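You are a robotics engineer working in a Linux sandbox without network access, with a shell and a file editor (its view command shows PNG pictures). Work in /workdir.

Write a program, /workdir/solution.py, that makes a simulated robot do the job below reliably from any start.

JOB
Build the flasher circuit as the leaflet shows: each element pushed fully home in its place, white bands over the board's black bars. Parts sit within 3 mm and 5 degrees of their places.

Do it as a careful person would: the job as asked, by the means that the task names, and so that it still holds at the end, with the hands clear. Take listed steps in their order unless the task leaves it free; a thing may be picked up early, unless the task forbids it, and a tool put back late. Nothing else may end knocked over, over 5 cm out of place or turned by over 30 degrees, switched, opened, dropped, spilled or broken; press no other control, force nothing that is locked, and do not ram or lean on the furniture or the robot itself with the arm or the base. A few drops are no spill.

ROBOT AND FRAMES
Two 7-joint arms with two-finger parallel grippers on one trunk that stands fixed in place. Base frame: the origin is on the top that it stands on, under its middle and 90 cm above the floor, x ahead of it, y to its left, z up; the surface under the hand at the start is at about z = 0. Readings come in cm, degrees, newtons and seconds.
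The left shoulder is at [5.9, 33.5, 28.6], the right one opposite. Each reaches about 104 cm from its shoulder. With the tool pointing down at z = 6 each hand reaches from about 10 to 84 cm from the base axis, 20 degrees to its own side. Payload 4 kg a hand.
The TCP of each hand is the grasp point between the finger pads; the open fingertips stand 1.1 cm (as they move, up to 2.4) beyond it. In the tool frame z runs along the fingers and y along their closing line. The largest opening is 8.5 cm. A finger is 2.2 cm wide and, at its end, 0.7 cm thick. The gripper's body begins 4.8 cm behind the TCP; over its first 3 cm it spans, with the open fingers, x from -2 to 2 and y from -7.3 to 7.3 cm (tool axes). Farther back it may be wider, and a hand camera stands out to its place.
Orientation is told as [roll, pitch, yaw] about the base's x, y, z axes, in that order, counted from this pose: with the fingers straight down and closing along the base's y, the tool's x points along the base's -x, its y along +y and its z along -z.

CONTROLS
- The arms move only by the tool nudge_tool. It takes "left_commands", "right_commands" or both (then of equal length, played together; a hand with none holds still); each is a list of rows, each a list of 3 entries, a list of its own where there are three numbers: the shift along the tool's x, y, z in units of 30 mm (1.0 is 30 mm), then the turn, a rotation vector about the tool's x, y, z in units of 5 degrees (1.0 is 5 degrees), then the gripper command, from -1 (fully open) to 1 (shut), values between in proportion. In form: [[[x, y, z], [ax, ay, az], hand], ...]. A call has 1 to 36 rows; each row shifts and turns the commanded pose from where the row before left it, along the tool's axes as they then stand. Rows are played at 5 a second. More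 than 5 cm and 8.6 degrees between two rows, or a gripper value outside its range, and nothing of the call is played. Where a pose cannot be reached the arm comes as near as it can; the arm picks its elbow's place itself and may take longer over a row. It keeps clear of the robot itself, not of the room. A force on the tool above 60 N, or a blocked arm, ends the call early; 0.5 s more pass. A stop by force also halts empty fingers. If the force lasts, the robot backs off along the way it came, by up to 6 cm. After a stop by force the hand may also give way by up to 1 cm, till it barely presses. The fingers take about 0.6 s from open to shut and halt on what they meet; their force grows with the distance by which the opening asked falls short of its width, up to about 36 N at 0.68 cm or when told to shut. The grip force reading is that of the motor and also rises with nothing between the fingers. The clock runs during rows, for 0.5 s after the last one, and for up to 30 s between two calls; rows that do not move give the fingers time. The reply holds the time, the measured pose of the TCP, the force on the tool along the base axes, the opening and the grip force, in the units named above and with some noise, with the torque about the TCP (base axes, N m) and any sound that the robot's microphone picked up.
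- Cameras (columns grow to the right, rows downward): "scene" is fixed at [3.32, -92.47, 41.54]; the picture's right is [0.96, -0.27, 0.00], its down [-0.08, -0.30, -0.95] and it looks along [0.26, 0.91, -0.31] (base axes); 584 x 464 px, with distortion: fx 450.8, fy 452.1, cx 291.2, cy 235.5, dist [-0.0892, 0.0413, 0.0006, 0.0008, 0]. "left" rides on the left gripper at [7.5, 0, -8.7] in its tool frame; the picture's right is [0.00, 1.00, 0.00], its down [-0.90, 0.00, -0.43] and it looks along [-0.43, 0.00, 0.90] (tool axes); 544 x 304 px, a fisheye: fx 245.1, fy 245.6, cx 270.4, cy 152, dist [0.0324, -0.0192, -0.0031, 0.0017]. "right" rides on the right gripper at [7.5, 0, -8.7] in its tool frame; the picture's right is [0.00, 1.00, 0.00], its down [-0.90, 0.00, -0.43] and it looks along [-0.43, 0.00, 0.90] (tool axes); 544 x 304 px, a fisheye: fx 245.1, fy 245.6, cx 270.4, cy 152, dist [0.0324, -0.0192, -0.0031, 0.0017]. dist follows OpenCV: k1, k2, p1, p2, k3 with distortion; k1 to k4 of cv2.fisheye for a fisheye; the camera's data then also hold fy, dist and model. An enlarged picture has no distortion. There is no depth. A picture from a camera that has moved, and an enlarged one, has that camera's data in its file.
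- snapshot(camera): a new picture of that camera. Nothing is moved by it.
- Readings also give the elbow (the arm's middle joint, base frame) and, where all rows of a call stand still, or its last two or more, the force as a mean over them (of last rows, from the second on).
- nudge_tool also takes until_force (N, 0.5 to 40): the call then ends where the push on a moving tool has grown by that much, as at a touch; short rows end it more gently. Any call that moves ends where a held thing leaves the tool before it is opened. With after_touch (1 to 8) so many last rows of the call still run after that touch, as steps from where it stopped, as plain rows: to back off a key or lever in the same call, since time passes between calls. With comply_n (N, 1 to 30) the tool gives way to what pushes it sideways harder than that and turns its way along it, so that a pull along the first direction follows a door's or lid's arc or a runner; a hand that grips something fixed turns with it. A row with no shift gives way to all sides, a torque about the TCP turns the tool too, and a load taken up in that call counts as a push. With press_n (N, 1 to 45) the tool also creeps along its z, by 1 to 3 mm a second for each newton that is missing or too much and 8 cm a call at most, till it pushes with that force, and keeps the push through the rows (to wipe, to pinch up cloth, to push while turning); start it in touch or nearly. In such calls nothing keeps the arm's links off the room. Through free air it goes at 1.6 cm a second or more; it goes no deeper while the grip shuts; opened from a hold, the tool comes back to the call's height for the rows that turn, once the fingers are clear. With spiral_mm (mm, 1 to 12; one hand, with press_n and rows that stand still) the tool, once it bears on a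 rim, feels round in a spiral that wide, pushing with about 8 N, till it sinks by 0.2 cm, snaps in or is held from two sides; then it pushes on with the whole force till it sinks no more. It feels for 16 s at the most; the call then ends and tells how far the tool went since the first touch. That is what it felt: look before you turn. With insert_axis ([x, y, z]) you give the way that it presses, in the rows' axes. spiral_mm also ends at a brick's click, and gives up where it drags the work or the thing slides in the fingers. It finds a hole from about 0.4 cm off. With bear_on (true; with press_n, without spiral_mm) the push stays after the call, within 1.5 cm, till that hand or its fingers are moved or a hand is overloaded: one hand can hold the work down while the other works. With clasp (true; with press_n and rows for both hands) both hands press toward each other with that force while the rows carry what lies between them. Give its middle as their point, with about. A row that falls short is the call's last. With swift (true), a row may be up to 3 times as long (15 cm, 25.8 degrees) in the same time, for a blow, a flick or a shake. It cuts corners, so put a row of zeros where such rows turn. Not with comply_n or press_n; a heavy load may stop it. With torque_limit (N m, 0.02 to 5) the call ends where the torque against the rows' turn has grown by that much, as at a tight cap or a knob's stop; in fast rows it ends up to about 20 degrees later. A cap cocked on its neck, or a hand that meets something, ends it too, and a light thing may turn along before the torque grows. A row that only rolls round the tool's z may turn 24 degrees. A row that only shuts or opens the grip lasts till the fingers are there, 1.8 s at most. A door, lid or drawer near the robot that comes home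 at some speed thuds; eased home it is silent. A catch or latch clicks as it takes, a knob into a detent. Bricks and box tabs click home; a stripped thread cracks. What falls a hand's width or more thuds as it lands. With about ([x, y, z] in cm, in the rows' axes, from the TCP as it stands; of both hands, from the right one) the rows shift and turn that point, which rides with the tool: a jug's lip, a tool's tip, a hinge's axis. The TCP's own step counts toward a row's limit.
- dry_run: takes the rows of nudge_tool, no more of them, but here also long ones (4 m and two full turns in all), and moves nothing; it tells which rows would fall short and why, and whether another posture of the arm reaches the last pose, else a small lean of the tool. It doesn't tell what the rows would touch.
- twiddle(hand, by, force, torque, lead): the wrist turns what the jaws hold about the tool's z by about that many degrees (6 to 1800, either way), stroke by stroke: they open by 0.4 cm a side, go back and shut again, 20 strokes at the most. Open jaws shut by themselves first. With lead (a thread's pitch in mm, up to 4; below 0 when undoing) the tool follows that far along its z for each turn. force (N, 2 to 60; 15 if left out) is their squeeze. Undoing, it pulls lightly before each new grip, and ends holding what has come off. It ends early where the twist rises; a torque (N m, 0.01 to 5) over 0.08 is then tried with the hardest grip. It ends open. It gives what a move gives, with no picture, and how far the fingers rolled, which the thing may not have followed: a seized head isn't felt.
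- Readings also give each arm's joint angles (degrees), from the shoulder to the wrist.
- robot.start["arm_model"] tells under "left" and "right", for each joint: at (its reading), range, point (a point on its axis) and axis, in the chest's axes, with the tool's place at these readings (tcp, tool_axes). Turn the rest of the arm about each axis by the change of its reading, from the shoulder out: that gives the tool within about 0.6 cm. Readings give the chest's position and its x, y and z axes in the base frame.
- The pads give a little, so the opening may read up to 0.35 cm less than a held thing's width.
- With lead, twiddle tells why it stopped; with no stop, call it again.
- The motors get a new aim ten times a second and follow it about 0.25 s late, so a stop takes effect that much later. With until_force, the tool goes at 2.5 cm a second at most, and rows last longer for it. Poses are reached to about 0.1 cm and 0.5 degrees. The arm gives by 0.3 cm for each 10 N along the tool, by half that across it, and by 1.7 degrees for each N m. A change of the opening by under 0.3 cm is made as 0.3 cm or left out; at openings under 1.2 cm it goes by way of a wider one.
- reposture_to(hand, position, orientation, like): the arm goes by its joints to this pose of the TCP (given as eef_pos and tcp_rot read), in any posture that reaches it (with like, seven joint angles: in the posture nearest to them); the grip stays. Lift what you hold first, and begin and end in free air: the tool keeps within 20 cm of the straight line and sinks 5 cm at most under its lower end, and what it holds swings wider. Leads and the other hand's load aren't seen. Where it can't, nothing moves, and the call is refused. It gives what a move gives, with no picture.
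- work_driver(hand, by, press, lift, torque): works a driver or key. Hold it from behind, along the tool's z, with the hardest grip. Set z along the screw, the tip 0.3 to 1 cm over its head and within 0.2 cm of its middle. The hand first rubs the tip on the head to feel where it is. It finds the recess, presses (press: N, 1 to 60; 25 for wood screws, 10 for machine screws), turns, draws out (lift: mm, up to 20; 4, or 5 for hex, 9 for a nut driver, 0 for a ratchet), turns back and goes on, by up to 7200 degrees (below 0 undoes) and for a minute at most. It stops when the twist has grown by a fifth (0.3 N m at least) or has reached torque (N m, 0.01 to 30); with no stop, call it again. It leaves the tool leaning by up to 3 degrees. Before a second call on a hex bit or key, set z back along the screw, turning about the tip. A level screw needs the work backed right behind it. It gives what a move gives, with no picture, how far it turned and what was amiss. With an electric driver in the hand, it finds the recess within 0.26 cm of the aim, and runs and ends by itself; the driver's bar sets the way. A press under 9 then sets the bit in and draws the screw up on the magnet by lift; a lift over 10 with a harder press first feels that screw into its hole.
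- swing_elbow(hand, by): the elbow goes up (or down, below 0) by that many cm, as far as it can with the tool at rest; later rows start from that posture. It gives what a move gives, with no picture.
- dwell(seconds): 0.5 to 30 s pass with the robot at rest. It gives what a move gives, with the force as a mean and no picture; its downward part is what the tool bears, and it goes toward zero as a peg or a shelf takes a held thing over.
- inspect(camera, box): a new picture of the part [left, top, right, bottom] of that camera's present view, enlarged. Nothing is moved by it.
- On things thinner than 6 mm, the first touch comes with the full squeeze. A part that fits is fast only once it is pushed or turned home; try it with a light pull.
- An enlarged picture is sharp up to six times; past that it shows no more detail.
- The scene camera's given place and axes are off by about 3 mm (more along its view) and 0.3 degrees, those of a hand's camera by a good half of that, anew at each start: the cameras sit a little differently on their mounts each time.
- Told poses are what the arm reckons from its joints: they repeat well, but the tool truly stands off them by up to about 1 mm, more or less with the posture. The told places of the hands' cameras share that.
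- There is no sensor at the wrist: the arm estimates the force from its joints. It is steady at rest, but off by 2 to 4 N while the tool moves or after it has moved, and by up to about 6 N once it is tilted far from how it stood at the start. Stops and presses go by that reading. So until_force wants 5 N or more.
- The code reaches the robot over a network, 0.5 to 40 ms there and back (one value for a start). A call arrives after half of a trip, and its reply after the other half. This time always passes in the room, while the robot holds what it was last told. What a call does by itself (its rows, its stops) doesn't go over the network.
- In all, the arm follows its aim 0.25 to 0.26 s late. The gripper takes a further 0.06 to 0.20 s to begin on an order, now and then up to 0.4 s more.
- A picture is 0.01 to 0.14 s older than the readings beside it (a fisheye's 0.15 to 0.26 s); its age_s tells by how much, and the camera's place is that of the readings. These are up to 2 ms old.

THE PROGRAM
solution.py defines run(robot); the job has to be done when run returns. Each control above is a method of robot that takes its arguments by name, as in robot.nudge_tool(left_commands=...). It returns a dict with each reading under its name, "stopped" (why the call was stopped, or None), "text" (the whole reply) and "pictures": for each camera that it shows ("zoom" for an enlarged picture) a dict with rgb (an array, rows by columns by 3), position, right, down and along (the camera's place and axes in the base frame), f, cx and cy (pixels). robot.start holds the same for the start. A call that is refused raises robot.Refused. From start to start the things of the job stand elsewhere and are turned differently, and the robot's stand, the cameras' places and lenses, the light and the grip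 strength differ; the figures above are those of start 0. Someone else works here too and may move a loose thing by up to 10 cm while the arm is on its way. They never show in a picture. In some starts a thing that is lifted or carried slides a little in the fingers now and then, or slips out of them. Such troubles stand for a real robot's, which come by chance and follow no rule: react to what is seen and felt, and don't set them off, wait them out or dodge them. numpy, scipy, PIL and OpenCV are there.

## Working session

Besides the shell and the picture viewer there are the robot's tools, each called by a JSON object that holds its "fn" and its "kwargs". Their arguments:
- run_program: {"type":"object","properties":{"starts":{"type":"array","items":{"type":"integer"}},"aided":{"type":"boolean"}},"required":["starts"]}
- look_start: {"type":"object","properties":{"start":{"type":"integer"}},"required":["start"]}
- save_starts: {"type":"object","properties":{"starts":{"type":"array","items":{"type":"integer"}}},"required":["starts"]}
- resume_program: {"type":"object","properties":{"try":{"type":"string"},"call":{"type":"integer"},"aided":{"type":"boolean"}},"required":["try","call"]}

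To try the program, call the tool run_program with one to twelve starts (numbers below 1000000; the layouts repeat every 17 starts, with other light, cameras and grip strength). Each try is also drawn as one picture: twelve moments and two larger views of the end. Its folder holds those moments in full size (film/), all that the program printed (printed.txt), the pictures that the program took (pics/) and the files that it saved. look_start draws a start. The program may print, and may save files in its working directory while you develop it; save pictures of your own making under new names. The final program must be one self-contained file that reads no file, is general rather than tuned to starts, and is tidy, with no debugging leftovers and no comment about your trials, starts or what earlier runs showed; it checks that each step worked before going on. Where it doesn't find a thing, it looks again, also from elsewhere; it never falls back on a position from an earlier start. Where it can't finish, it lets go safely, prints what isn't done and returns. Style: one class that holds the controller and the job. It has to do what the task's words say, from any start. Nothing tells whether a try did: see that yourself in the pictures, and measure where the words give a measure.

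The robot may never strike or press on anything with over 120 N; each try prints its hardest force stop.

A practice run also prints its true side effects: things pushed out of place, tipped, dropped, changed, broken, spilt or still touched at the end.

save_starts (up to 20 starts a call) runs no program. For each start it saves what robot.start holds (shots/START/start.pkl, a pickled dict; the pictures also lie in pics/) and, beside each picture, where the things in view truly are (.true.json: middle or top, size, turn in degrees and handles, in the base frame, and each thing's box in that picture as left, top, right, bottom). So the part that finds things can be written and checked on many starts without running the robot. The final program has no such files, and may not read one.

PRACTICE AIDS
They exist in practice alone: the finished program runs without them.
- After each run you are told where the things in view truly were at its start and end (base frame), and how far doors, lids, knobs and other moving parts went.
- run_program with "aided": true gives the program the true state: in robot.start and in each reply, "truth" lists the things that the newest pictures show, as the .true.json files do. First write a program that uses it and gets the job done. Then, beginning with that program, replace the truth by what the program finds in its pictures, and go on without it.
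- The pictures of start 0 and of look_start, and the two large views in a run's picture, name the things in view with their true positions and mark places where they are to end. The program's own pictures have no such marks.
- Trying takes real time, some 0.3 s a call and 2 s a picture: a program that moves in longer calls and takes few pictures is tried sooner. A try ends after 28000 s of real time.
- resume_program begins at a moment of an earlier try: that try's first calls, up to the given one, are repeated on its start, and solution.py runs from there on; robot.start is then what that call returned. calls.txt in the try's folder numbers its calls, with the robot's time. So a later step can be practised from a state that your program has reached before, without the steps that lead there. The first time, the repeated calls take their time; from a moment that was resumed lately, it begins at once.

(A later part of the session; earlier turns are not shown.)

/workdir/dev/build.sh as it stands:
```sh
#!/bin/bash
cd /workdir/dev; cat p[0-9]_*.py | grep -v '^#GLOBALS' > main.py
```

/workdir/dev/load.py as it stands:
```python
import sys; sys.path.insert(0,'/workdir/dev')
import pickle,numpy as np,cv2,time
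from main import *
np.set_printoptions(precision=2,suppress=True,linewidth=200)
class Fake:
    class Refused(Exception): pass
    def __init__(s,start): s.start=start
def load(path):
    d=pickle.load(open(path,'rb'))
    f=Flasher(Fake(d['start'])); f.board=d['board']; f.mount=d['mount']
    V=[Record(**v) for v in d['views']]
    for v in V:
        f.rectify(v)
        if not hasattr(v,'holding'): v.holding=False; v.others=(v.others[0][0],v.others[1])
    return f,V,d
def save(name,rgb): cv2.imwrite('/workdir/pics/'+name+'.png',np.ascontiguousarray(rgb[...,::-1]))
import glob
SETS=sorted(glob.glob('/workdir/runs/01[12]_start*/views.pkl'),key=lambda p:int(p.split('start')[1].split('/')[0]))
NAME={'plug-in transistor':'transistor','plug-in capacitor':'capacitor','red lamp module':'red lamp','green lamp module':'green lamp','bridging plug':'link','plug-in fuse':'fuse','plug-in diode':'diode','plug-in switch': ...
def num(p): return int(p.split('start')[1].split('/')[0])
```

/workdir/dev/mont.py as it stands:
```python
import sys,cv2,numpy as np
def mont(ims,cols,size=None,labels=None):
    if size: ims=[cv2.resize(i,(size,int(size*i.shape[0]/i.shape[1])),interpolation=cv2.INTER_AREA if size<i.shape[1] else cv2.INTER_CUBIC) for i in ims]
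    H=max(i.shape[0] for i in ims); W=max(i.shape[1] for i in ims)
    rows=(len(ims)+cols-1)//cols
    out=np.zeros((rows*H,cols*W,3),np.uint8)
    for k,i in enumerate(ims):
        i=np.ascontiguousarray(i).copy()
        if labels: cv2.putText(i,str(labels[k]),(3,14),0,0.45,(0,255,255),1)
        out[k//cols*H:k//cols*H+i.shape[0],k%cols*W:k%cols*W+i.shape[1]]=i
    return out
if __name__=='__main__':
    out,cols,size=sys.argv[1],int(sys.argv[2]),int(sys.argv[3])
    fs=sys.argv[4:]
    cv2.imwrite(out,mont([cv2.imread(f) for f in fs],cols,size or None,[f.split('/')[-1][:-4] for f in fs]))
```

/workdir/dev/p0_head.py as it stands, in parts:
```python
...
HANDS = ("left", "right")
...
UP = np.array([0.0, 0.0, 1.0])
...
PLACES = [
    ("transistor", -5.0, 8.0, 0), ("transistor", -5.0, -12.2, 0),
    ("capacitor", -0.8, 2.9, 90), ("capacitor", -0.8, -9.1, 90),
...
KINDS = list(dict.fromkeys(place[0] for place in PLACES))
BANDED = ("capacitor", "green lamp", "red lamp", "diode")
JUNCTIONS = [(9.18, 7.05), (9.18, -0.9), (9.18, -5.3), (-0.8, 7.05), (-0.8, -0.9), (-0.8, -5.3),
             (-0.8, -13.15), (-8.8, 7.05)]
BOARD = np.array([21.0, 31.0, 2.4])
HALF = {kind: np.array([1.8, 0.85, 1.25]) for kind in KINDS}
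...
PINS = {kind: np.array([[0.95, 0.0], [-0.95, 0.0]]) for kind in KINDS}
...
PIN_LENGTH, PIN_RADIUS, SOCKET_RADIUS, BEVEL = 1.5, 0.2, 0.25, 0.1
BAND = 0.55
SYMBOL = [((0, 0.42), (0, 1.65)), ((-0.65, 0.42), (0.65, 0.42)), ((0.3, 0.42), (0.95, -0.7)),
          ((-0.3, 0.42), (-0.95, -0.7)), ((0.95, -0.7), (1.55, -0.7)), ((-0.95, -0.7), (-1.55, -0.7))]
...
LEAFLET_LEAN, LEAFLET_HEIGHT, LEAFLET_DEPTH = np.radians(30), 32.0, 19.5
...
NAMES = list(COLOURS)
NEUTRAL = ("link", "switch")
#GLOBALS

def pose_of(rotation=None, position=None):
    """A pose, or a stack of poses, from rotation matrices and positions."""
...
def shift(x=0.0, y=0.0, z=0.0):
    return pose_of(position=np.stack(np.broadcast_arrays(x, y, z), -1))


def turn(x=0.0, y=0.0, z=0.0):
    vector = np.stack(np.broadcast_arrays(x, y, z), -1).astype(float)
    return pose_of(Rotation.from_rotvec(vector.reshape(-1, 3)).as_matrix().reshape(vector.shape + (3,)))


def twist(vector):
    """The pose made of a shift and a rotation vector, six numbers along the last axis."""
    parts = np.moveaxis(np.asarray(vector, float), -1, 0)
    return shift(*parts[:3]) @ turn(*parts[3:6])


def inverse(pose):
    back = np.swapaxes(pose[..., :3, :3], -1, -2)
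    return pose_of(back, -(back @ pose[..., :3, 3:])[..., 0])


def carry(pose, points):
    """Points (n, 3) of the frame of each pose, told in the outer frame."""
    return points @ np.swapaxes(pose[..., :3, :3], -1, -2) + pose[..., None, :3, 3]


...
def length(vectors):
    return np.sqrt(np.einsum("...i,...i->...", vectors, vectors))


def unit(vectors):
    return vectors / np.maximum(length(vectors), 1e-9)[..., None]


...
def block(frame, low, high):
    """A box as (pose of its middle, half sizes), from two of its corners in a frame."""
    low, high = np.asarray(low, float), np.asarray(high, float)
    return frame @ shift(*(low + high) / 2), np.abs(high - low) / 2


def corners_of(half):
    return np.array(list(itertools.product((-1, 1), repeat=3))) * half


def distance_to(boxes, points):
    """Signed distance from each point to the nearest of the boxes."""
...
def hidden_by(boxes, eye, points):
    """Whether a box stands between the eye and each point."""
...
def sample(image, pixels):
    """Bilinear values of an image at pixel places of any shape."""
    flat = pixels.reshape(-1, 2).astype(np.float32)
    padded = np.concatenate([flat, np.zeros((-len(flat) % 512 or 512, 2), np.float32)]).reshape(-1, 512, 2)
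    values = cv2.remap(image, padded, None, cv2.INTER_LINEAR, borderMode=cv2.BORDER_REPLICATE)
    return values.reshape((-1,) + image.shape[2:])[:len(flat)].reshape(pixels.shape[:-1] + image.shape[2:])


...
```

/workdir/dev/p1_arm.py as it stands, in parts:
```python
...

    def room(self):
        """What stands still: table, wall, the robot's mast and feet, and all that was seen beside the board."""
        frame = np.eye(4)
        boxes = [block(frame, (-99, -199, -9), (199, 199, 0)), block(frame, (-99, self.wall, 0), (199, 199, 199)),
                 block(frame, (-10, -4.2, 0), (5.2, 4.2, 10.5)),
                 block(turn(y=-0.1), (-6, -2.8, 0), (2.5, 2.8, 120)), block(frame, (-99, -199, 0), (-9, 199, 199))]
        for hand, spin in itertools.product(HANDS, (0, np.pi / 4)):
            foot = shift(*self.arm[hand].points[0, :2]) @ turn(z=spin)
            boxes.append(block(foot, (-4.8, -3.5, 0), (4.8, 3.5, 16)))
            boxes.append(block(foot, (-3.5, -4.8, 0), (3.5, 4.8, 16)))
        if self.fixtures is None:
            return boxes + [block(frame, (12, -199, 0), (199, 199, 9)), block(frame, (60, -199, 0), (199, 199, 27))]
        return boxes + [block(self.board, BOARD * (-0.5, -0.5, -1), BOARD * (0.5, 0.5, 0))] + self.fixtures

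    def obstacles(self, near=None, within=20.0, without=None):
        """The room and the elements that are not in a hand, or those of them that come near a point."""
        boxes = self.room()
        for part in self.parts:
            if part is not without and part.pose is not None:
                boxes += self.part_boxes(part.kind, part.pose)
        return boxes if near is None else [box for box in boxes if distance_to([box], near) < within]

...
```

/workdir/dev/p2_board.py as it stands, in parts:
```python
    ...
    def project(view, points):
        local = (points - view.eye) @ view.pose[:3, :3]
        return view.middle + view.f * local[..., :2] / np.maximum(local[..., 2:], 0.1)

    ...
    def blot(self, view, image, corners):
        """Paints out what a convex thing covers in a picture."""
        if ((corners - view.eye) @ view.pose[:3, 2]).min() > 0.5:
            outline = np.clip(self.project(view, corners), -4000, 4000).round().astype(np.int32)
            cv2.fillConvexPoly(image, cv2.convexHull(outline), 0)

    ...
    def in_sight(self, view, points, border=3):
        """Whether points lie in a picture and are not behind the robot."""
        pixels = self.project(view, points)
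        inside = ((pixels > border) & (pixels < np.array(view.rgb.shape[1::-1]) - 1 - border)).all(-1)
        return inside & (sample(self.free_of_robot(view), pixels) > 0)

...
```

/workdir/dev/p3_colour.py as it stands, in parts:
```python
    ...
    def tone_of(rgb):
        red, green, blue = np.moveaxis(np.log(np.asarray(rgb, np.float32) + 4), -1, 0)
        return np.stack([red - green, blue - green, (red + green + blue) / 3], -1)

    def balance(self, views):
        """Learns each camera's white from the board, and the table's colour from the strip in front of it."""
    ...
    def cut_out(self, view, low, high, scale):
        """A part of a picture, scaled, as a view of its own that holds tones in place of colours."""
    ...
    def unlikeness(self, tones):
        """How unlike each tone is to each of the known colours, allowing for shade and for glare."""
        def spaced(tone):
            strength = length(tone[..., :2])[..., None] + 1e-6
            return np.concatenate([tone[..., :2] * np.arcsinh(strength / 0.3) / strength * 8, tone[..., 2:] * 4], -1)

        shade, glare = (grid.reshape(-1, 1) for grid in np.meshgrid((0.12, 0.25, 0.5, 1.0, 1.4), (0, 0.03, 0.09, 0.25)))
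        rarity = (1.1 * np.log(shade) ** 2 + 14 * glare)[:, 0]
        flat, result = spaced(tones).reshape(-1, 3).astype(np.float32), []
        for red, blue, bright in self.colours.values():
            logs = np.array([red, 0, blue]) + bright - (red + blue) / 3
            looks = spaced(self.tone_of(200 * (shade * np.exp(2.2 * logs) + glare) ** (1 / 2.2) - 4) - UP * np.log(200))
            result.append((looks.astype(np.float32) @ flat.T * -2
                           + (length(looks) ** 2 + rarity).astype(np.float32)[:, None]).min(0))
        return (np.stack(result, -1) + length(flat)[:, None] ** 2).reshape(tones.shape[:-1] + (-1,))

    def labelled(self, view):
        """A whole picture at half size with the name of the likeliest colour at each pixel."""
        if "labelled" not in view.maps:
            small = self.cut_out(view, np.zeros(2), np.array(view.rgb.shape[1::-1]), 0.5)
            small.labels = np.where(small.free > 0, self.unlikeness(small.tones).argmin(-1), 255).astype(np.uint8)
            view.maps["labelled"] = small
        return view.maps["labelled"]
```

View /workdir/pics/a.png

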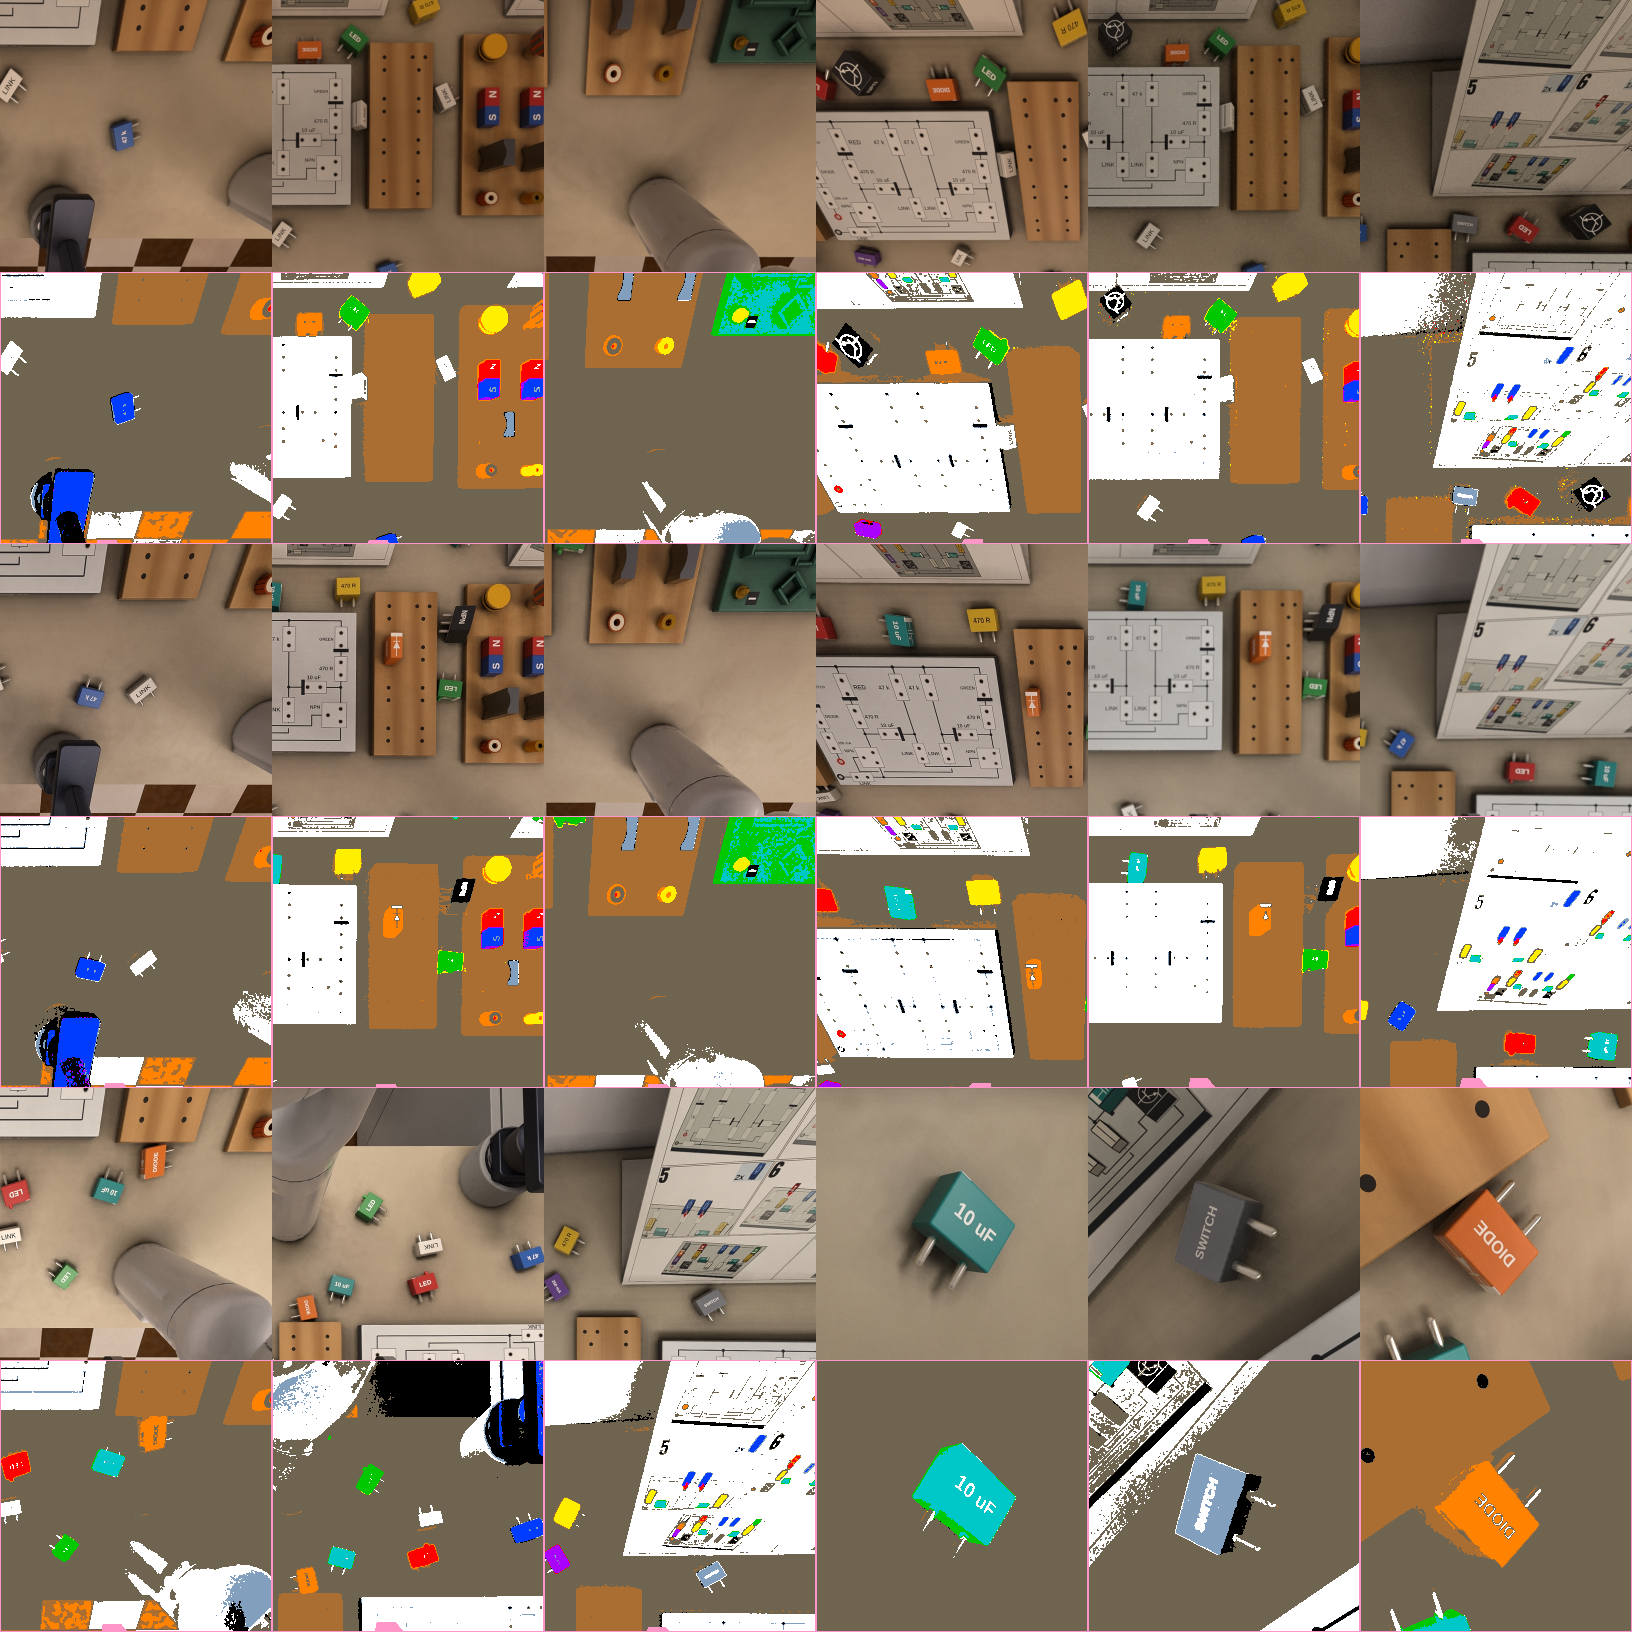

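```bash
cd /workdir/dev; python3 - <<'EOF'
s=open('p3_colour.py').read()
a=s.index("        shade, glare = "); b=s.index("        return (np.stack(result, -1)")
s=s[:a]+'''        def logs(colour):
            return np.array([colour[0], 0, colour[1]]) + colour[2] - (colour[0] + colour[1]) / 3

        shade, glare = (grid.reshape(-1, 1) for grid in np.meshgrid((0.12, 0.25, 0.5, 1.0, 1.4), (0, 0.03, 0.09, 0.25)))
        light = shade * np.exp(2.2 * logs(np.multiply(self.colours["table"], (1, 1, 0))) * (shade < 0.3) * 0.6)
        flat, result = spaced(tones).reshape(-1, 3).astype(np.float32), []
        for name, colour in self.colours.items():
            rarity = 1.1 * np.log(shade) ** 2 + 14 * glare + 6 * (shade < 0.2) * (name in ("table", "wood"))
            looks = self.tone_of(200 * (light * np.exp(2.2 * logs(colour)) + glare) ** (1 / 2.2) - 4) - UP * np.log(200)
            looks = spaced(looks).astype(np.float32)
            result.append((looks @ flat.T * -2 + (length(looks)[:, None] ** 2 + rarity).astype(np.float32)).min(0))
'''+s[b:]
open('p3_colour.py','w').write(s)
s=open('p0_head.py').read()
s=s.replace('''#GLOBALS
''','''SYMMETRIES = pose_of(Rotation.create_group("O").as_matrix()) if False else None
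#GLOBALS
''') if False else s
open('p0_head.py','w').write(s)
EOF
cat > p4_fit.py <<'EOF'

    # ---- fitting boxes to pictures ----

    def patches(self, views, kind, centre, covers, detail=20.0, most=4):
        """Cut-outs of the views that show a point best, each with a map of how well its colours suit a kind."""
        radius, ranked, found = length(HALF[kind]) + 2.0, [], []
        probes = centre + corners_of(HALF[kind] if kind in SLABS else np.ones(3))
        for view in views:
            shown = (self.in_sight(view, probes) & ~hidden_by(covers, view.eye, probes)).mean()
            if shown > 0.2:
                ranked.append([shown ** 2 / length(view.eye - centre), view])
        while ranked and len(found) < most:
            view = ranked.pop(int(np.argmax([entry[0] for entry in ranked])))[1]
            for entry in ranked:
                entry[0] *= min(1.0, 0.3 + 2 * length(unit(entry[1].eye - centre) - unit(view.eye - centre)))
            density = view.f / max((centre - view.eye) @ view.pose[:3, 2], 5.0)
            low, high = (np.clip(self.project(view, centre) + side * radius * density, 0, view.rgb.shape[0])
                         for side in (-1, 1))
            patch = self.cut_out(view, low, high, min(1.0, detail / density))
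            unlike = self.unlikeness(patch.tones)
            own = NAMES.index("wood" if kind in SLABS else kind)
            lead = np.delete(unlike, own, -1).min(-1) - unlike[..., own]
            patch.image = np.dstack([patch.tones * (1.5, 1.5, 1), 0.5 + 0.5 * np.tanh(lead / 1.5)]).astype(np.float32)
            for pose, half in covers:
                inner, eye = carry(inverse(pose), np.array([centre, view.eye]))
                face = np.argmax(np.abs(inner) - half)
                if eye[face] * np.sign(inner[face]) < half[face]:
                    self.blot(patch, patch.free, carry(pose, corners_of(half)))
            patch.free[[0, -1]] = patch.free[:, [0, -1]] = 0
            patch.grain = max(0.04, 1.3 / min(density, detail))
            found.append(patch)
        return found

    def agreement(self, patches, half, poses, reach=0.0):
        """How well the edges of a box in each pose lie on the edges and colours that the patches show."""
        along = np.repeat(np.arange(3), 3)
        first, second = (along + 1) % 3, (along + 2) % 3
        signs = np.zeros((9, 3))
        signs[range(9), first], signs[range(9), second] = np.tile([[1, 1, -1], [1, -1, 1]], 3)
        axes, core = np.eye(3)[along], half - BEVEL
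        steps = axes[:, None] * (core[along, None] * np.linspace(-0.85, 0.85, 6))[..., None]
        widths = np.array([1.0, 0.35, 0.65, 0.65, 0.35, 1.0])
        total, weights = np.zeros((2, len(poses)))
        for patch in patches:
            eye = carry(inverse(poses), patch.eye[None])
            facing = np.abs(eye[:, 0]) > core
            faces = facing[:, first] * (signs[range(9), first] > 0) * 1 + facing[:, second] * (signs[range(9), second] > 0)
            middles = signs * np.sign(eye) * core
            across = np.cross(axes, unit(middles - eye))
            weight = length(across) * half[along]
            across = unit(across) * np.sign((across * middles).sum(-1, keepdims=True))
            offsets = (BEVEL * (faces == 1))[..., None, None] + np.outer(np.maximum(reach * widths, patch.grain), (-1, 1))
            points = (middles[:, :, None] + steps)[..., None, :] + offsets[..., None] * across[:, :, None, None]
            pixels = self.project(patch, carry(poses, points.reshape(len(poses), -1, 3)))
            seen = sample(patch.image, pixels).reshape(len(poses), 9, 6, 2, 4)
            shown = sample(patch.free, pixels).reshape(len(poses), 9, 6, 2).min(-1) * weight[..., None]
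            change = seen[..., 0, :] - seen[..., 1, :]
            contrast = length(change[..., :3])
            contrast = contrast ** 2 / (contrast ** 2 + 0.02)
            outline = shown * (faces == 1)[..., None]
            total += (outline * (contrast + change[..., 3])).sum((1, 2)) / 2
            total += (shown * (faces == 2)[..., None] * (contrast - 0.25 + np.abs(change[..., 3]))).sum((1, 2)) / 3
            weights += outline.sum((1, 2))
        return total / (weights + 3 * half.sum() / 4)

    def polish(self, patches, half, pose, spread, frame=np.eye(4), rounds=10, count=90):
        """The best pose near a given one, and its agreement; spread is the doubt along and about a frame's axes."""
        spread, pivot = np.asarray(spread, float), pose_of(frame[:3, :3], pose[:3, 3])
        mean, scatter, rest = np.zeros(6), np.eye(6), inverse(pivot) @ pose
        widest = min(0.45, 1.2 * max(spread[:3].max(), spread[3:].max() * half.max()))
        for reach in np.geomspace(widest, 0.06, rounds):
            steps = mean + self.random.normal(size=(count, 6)) @ np.linalg.cholesky(scatter + 1e-6 * np.eye(6)).T
            merit = self.agreement(patches, half, pivot @ twist(steps * spread) @ rest, reach)
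            best = steps[np.argsort(0.002 * (steps ** 2) @ (spread > 0) - merit)[:count // 7]]
            scatter = 0.3 * scatter + 0.7 * (best - mean).T @ (best - mean) / len(best)
            mean = best.mean(0)
        pose = pivot @ twist(mean * spread) @ rest
        return pose, self.agreement(patches, half, pose[None], 0.15)[0]

    def pins_seen(self, patches, kind, pose, covers):
        """Above zero where pins show as this pose has them, below zero where they should show and don't."""
        depths = HALF[kind][2] + np.array([0.35, 0.6, 0.85, 1.1, 1.3])
        points = carry(pose, np.array([[x, y, -depth] for x, y in PINS[kind] for depth in depths]))
        total = 0.0
        for patch in patches:
            across = np.cross(pose[:3, 2], unit(points - patch.eye))
            offsets = np.array([-0.42, -0.12, 0, 0.12, 0.42])[:, None, None] * unit(across)
            pixels = self.project(patch, points + offsets)
            seen = sample(patch.image, pixels)[..., :3]
            ridge = (length(seen[1:4] - (seen[0] + seen[4]) / 2) - 0.6 * length(seen[0] - seen[4])).max(0).clip(0)
            shown = sample(patch.free, pixels).min(0) * ~hidden_by(covers + [(pose, HALF[kind] + 0.1)], patch.eye, points)
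            total += (shown * (ridge ** 2 / (ridge ** 2 + 0.012) - 0.35)).mean()
        return total / len(patches)

    def print_seen(self, patches, kind, pose):
        """Above zero where the white band, or a transistor's symbol, shows on the top as this pose has it."""
        if kind == "transistor":
            strokes = np.array(SYMBOL, float)
            bright = np.vstack([np.linspace(start, end, 6)[1:-1] for start, end in strokes])
            aside = np.repeat(unit(strokes[:, 1] - strokes[:, 0]) @ [[0, 1], [-1, 0]], 4, axis=0)
            spots = bright + np.array([-0.24, -0.06, 0, 0.06, 0.24])[:, None, None] * aside
        elif kind in BANDED:
            band = np.array(list(itertools.product(1.8 - BAND * np.array([0.35, 0.7]), (-0.6, -0.35, 0.35, 0.6))))
            spots = np.stack([band, -band])
        else:
            return 0.0
        points = carry(pose @ shift(z=HALF[kind][2]), np.pad(spots, ((0, 0), (0, 0), (0, 1))))
        total = weights = 0.0
        for patch in patches:
            pixels = self.project(patch, points)
            tones = sample(patch.tones, pixels)
            if kind == "transistor":
                lead = (tones[1:4, :, 2].max(0) - tones[[0, 4], :, 2].mean(0)) / 0.4
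            else:
                lead = (length(tones[1, :, :2]) - length(tones[0, :, :2])) / 0.35
            weight = sample(patch.free, pixels).min(0) * max(unit(patch.eye - points[0, 0]) @ pose[:3, 2] - 0.25, 0)
            total, weights = total + (weight * np.tanh(lead)).mean(), weights + weight.mean()
        return total / (weights + 0.1)

    def orient(self, patches, part, pose, covers, loose=True):
        """Of the poses that fill the same box, the one that pins and print speak for. Notes how clearly they do."""
        kind, half = part.kind, HALF[part.kind]
        turns = Rotation.create_group("O").as_matrix()
        poses = pose @ pose_of(turns[np.abs(np.abs(turns) @ half - half).max(1) < 0.11])
        prints = np.array([self.print_seen(patches, kind, option) for option in poses])
        merit = np.array([self.pins_seen(patches, kind, option, covers) for option in poses]) + 0.4 * prints
        if loose:
            tips = carry(poses, np.c_[PINS[kind], np.full(len(PINS[kind]), -half[2] - PIN_LENGTH)])
            sunk = np.where(poses[:, 2, 2] > 0.95, tips[..., 2].min(1), distance_to(self.room(), tips).min(1))
            merit += np.minimum(sunk + 0.3, 0)
        best = merit.argmax()
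        same_top = poses[:, :3, 2] @ poses[best, :3, 2] > 0.5
        part.top_known = merit[best] - merit[~same_top].max() > 0.15
        rivals = same_top & (np.arange(len(poses)) != best)
        part.turn_known = kind not in KEYED or prints[best] - prints[rivals].max() > 0.3
        return poses[best]

    def rests(self, kind, point):
        """The level poses in which an element can rest near a point, but for its turn about the vertical."""
        half, supports = HALF[kind], [0.0]
        for pose, size in self.slabs + [self.board_box()]:
            if (np.abs(carry(inverse(pose), point[None])[0, :2]) < size[:2] + 1.5).all():
                supports.append(pose[2, 3] + size[2])
        ways = [(turn(x=np.pi / 2), half[1]), (turn(), half[2])]
        ways += [(turn(), half[2] + PIN_LENGTH) if kind == "transistor" else (turn(y=np.pi / 2), half[0])]
        return [shift(point[0], point[1], support + height) @ way for support in supports for way, height in ways]

    def fit(self, kind, views, point, without=None):
        """The element of a kind that the views show near a point; None if they show none."""
        half = HALF[kind]
        covers = [box for box in self.obstacles(point, 25, without)[1:] if distance_to([box], point) > 0.3]
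        patches = self.patches(views, kind, point, covers)
        if not patches:
            return None
        grid = np.mgrid[-0.4:0.4:3j, -0.4:0.4:3j, 0:1, 0:1, 0:1, 0:np.pi:np.pi / 12].reshape(6, -1).T
        seeds = []
        for rest in self.rests(kind, point):
            rays = np.array([unit(point - patch.eye) for patch in patches])
            pivot = shift(*point + (rays / rays[:, 2:]).mean(0) * (rest[2, 3] + 0.5 - point[2]) - 0.5 * UP)
            poses = pivot @ twist(grid) @ pose_of(rest[:3, :3])
            merit = self.agreement(patches, half, poses, 0.45)
            seeds.append((merit.max(), poses[merit.argmax()]))
        seeds = [pose for _, pose in sorted(seeds, key=lambda seed: -seed[0])[:2]]
        pose, merit = max((self.polish(patches, half, seed, (0.3, 0.3, 0, 0, 0, 0.15), rounds=7, count=50)
                           for seed in seeds), key=lambda found: found[1])
        part = Record(kind=kind, in_hand=None, level=True, merit=merit, faults=0)
        baseline = max(length(unit(patch.eye - point) - unit(patches[0].eye - point)) for patch in patches)
        if baseline > 0.2 and 0.2 < merit < 0.85:
            seeds = [pose] + [shift(*point) @ turn(*tilt) @ pose_of(seed[:3, :3]) for seed in seeds
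                              for tilt in ((0.6, 0, 0), (-0.6, 0, 0), (0, 0.6, 0), (0, -0.6, 0))]
            rough = [self.polish(patches, half, seed, (0.3, 0.3, 0.4, 0.25, 0.25, 0.2), rounds=5, count=50)
                     for seed in seeds]
            free, gain = self.polish(patches, half, max(rough, key=lambda found: found[1])[0], (0.15,) * 3 + (0.1,) * 3)
            if gain > merit + 0.06:
                pose, part.merit, part.level = free, gain, False
        part.pose = self.orient(patches, part, pose, covers)
        part.views = len(patches) if baseline > 0.2 else 1
        return part
EOF
cat > p5_scene.py <<'EOF'

    # ---- what stands on the table ----

    def from_above(self, views, points, read):
        """What each view shows at points of the room; not a number where it doesn't see them."""
        layers = []
        for view in views:
            small = self.labelled(view)
            shown = self.in_sight(view, points) & ~hidden_by(self.robot_boxes(), view.eye, points)
            layers.append(np.where(shown, sample(np.float32(read(small)), self.project(small, points)), np.nan))
        return np.array(layers)

    def share_of(self, name, views, points):
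        layers = self.from_above(views, points, lambda small: small.labels == NAMES.index(name))
        return np.nansum(layers, 0) / np.maximum(np.isfinite(layers).sum(0), 1)

    def find_fixtures(self, views):
        """Finds the racks, the other kit's tray, the leaflets and the wall."""
        step, floor = 0.5, self.board @ shift(z=-BOARD[2])
        xs, ys = np.arange(-30, 30, step), np.arange(-56, 62, step)
        grid = carry(floor, np.stack(np.meshgrid(xs, ys, [0.0], indexing="ij"), -1)[:, :, 0])
        wood, self.slabs, fixtures = self.share_of("wood", views, grid + 1.5 * UP).astype(np.float32), [], []
        for kind in ("tray", "rack", "rack"):
            half, options = HALF[kind], []
            for spin in np.radians(np.arange(-40, 41, 5)):
                beyond = np.abs(np.mgrid[-18:18.1:step, -18:18.1:step].transpose(1, 2, 0) @ turn(z=spin)[:2, :2]) - half[:2]
                inner, outer = ((low < beyond.max(-1)) & (beyond.max(-1) < high) for low, high in ((-2, 0), (0, 2)))
                match = cv2.filter2D(wood, -1, inner / inner.sum() - outer / outer.sum(), borderType=cv2.BORDER_CONSTANT)
                row, column = np.unravel_index(match.argmax(), match.shape)
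                options.append((match.max(), floor @ shift(xs[row], ys[column], half[2]) @ turn(z=spin)))
            merit, pose = max(options, key=lambda option: option[0])
            if merit > 0.5:
                patches = self.patches(views, kind, pose[:3, 3], [self.board_box()], detail=14.0, most=8)
                pose = self.polish(patches, half, pose, (0.3, 0.3, 0, 0, 0, 0.03), count=50)[0]
                wood[distance_to([(pose, half)], grid) < 1] = 0
                self.slabs.append((pose, half))
                if kind == "tray":
                    frame = pose @ turn(z=np.pi * (carry(inverse(pose), floor[None, :3, 3])[0, 1] < 0))
                    fixtures += [block(frame, (-13.2, -6.6, 0), (13.2, 4.4, 5.2)),
                                 block(frame, (-14, -60, 0), (14, -1.5, 14))]
        table = self.share_of("table", views, grid)
        ahead = ndimage.uniform_filter1d(table, 13, axis=0, origin=-6) < 0.3
        ahead &= (table < 0.5) & (xs > BOARD[0] / 2 + 2)[:, None]
        feet = np.where(ahead.any(0), xs[ahead.argmax(0)], 99.0)
        foot = np.median(feet[np.abs(ys) < BOARD[1] / 2]) - step / 2
        stands = ndimage.binary_closing(np.pad(feet < foot + 1.5, 12, mode="edge"), np.ones(11))
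        stands = ndimage.binary_opening(stands, np.ones(13))[12:-12]
        for (span,) in ndimage.find_objects(ndimage.label(stands)[0]):
            right, left = ys[span][0] - 1 - 40 * (span.start == 0), ys[span][-1] + 1
            fixtures += [block(floor @ shift(foot) @ turn(y=LEAFLET_LEAN), (0, right, 0), (12, left, LEAFLET_HEIGHT))]
        self.fixtures = self.slabs + fixtures + [block(floor, (foot + LEAFLET_DEPTH, -199, 0), (199, 199, 199))]
        self.debug = (table, feet, self.from_above(views, grid, lambda small: small.tones[..., 2]), ys)
EOF
python3 - <<'EOF'
s=open('/workdir/dev/p0_head.py').read()
s=s.replace('''NEUTRAL = ("link", "switch")
''','')
s=s.replace('''BANDED = ("capacitor", "green lamp", "red lamp", "diode")
''','''BANDED = ("capacitor", "green lamp", "red lamp", "diode")
KEYED = BANDED + ("transistor",)
SLABS = ("rack", "tray")
''')
open('/workdir/dev/p0_head.py','w').write(s)
s=open('/workdir/dev/p1_arm.py').read()
a=s.index('    def room(self):'); b=s.index('    def obstacles(')
s=s[:a]+'''    def robot_boxes(self):
        """The robot's mast and the columns that its arms stand on."""
        boxes = [block(np.eye(4), (-10, -4.2, 0), (5.2, 4.2, 10.5)),
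                 block(turn(y=-0.1), (-6, -2.8, 0), (2.5, 2.8, 120))]
        for hand, spin in itertools.product(HANDS, np.arange(4) * np.pi / 4):
            boxes.append(block(shift(*self.arm[hand].points[0, :2]) @ turn(z=spin), (-4.8, -2, 0), (4.8, 2, 22)))
        return boxes

    def board_box(self):
        return block(self.board, BOARD * (-0.5, -0.5, -1), BOARD * (0.5, 0.5, 0))

    def room(self):
        """What stands still, the table first. Until it has been looked at, the table counts as laden."""
        frame = np.eye(4)
        boxes = [block(frame, (-99, -199, -9), (199, 199, 0)), block(frame, (-99, self.wall, 0), (199, 199, 199)),
                 block(frame, (-99, -199, 0), (-9, 199, 199))] + self.robot_boxes()
        if self.fixtures is None:
            return boxes + [block(frame, (x, -199, 0), (199, 199, z)) for x, z in ((12, 9), (58, 27), (66, 199))]
        return boxes + [self.board_box()] + self.fixtures

'''+s[b:]
open('/workdir/dev/p1_arm.py','w').write(s)
EOF
./build.sh; cat > t5.py <<'EOF'
from load import *
from mont import mont
ims=[]
for p in SETS:
    f,V,d=load(p); S=V[:d['n']]; f.balance(S); t=time.process_time()
    f.find_fixtures(S); G=inverse(f.board@shift(z=-2.4))
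    o=''
    for pose,half in f.slabs:
        q=G@pose; o+=f' [{q[0,3]:.2f} {q[1,3]:.2f} {np.degrees(np.arctan2(q[1,0],q[0,0])):.1f}]'
    for pose,half in f.fixtures[len(f.slabs)+2:]:
        c=carry(G@pose,corners_of(half)); o+=f' L({c[:,0].min():.1f} {c[:,1].min():.1f} {c[:,1].max():.1f})'
    print(num(p),o,'%.1fs'%(time.process_time()-t))
    table,feet,L,ys=f.debug
    m=np.nan_to_num(np.nanmedian(L,0),nan=-2)
    ims.append(np.hstack([np.uint8(table*255)[::-1,::-1],np.uint8(np.clip((m+1.3)*160,0,255))[::-1,::-1]]))
save('a',mont([np.dstack([i]*3) for i in ims],3))
EOF
python3 t5.py 2>&1 | grep -v -i warn
```

```text
  m=np.nan_to_num(np.nanmedian(L,0),nan=-2)
17  [1.91 -39.80 0.1] [1.55 -23.21 0.2] [1.53 23.18 -0.0] L(19.2 -97.0 -42.5) L(19.3 -6.5 21.5) L(19.2 55.0 62.5) L(38.8 -199.0 199.0) 10.2s
20  [1.88 -39.85 0.3] [1.51 -23.22 0.1] [1.22 22.88 1.2] L(16.8 -20.5 -12.0) L(16.7 -5.0 23.0) L(16.8 55.0 62.5) L(36.2 -199.0 199.0) 10.2s
21  [1.94 -39.88 0.0] [1.51 -23.24 0.0] [1.52 23.15 -0.1] L(19.3 -97.0 -44.0) L(19.3 -22.0 21.5) L(19.3 55.0 62.5) L(38.7 -199.0 199.0) 9.9s
24  [1.88 -39.78 0.2] [1.53 23.19 -0.0] [1.52 -23.22 0.1] L(19.3 -97.0 -41.5) L(19.2 -21.5 22.0) L(19.2 55.0 62.5) L(38.7 -199.0 199.0) 10.4s
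25  [1.94 -39.90 -0.2] [1.48 23.25 -0.1] [1.51 -23.22 0.1] L(19.3 -97.0 -41.5) L(19.3 -22.0 28.5) L(19.2 55.0 62.5) L(38.8 -199.0 199.0) 10.1s
26  [1.96 -39.76 0.0] [1.56 -23.17 -0.1] [1.54 23.22 -0.0] L(19.2 -97.0 -42.5) L(19.3 -21.5 22.0) L(19.2 55.0 62.5) L(38.8 -199.0 199.0) 9.8s
27  [2.00 -39.86 -0.0] [1.48 23.24 -0.1] [1.53 -23.23 0.0] L(19.3 -97.0 -42.5) L(19.3 -22.5 -13.5) L(19.3 -8.0 23.0) L(19.3 55.0 62.5) L(38.7 -199.0 199.0) 9.5s
28  [0.90 -41.08 0.2] [1.53 23.20 -0.1] [1.50 -23.18 0.0] L(19.2 -97.0 -39.5) L(19.2 -21.5 22.0) L(19.2 55.0 62.5) L(38.7 -199.0 199.0) 8.5s
29  [1.97 -39.85 0.0] [1.51 23.20 -0.1] [3.81 -24.18 -1.3] L(19.2 -97.0 -41.5) L(19.2 -30.0 21.5) L(19.2 55.0 62.5) L(38.7 -199.0 199.0) 10.5s
30  [1.95 -39.90 0.2] [1.53 -23.28 0.2] [1.49 23.16 -0.1] L(19.2 -97.0 -42.5) L(19.2 -27.0 22.5) L(19.2 55.0 62.5) L(38.8 -199.0 199.0) 10.0s
31  [1.98 -39.84 0.0] [1.54 -23.23 0.1] [1.51 23.25 -0.1] L(19.2 -97.0 -42.5) L(19.2 -21.5 -13.5) L(19.3 -6.5 22.0) L(19.2 55.0 62.5) L(38.7 -199.0 199.0) 9.5s
32  [1.90 -39.74 0.0] [1.49 23.15 -0.1] [0.35 -22.96 -0.9] L(19.2 -97.0 -42.5) L(19.2 -21.5 21.5) L(19.2 55.0 62.5) L(38.8 -199.0 199.0) 9.2s
```

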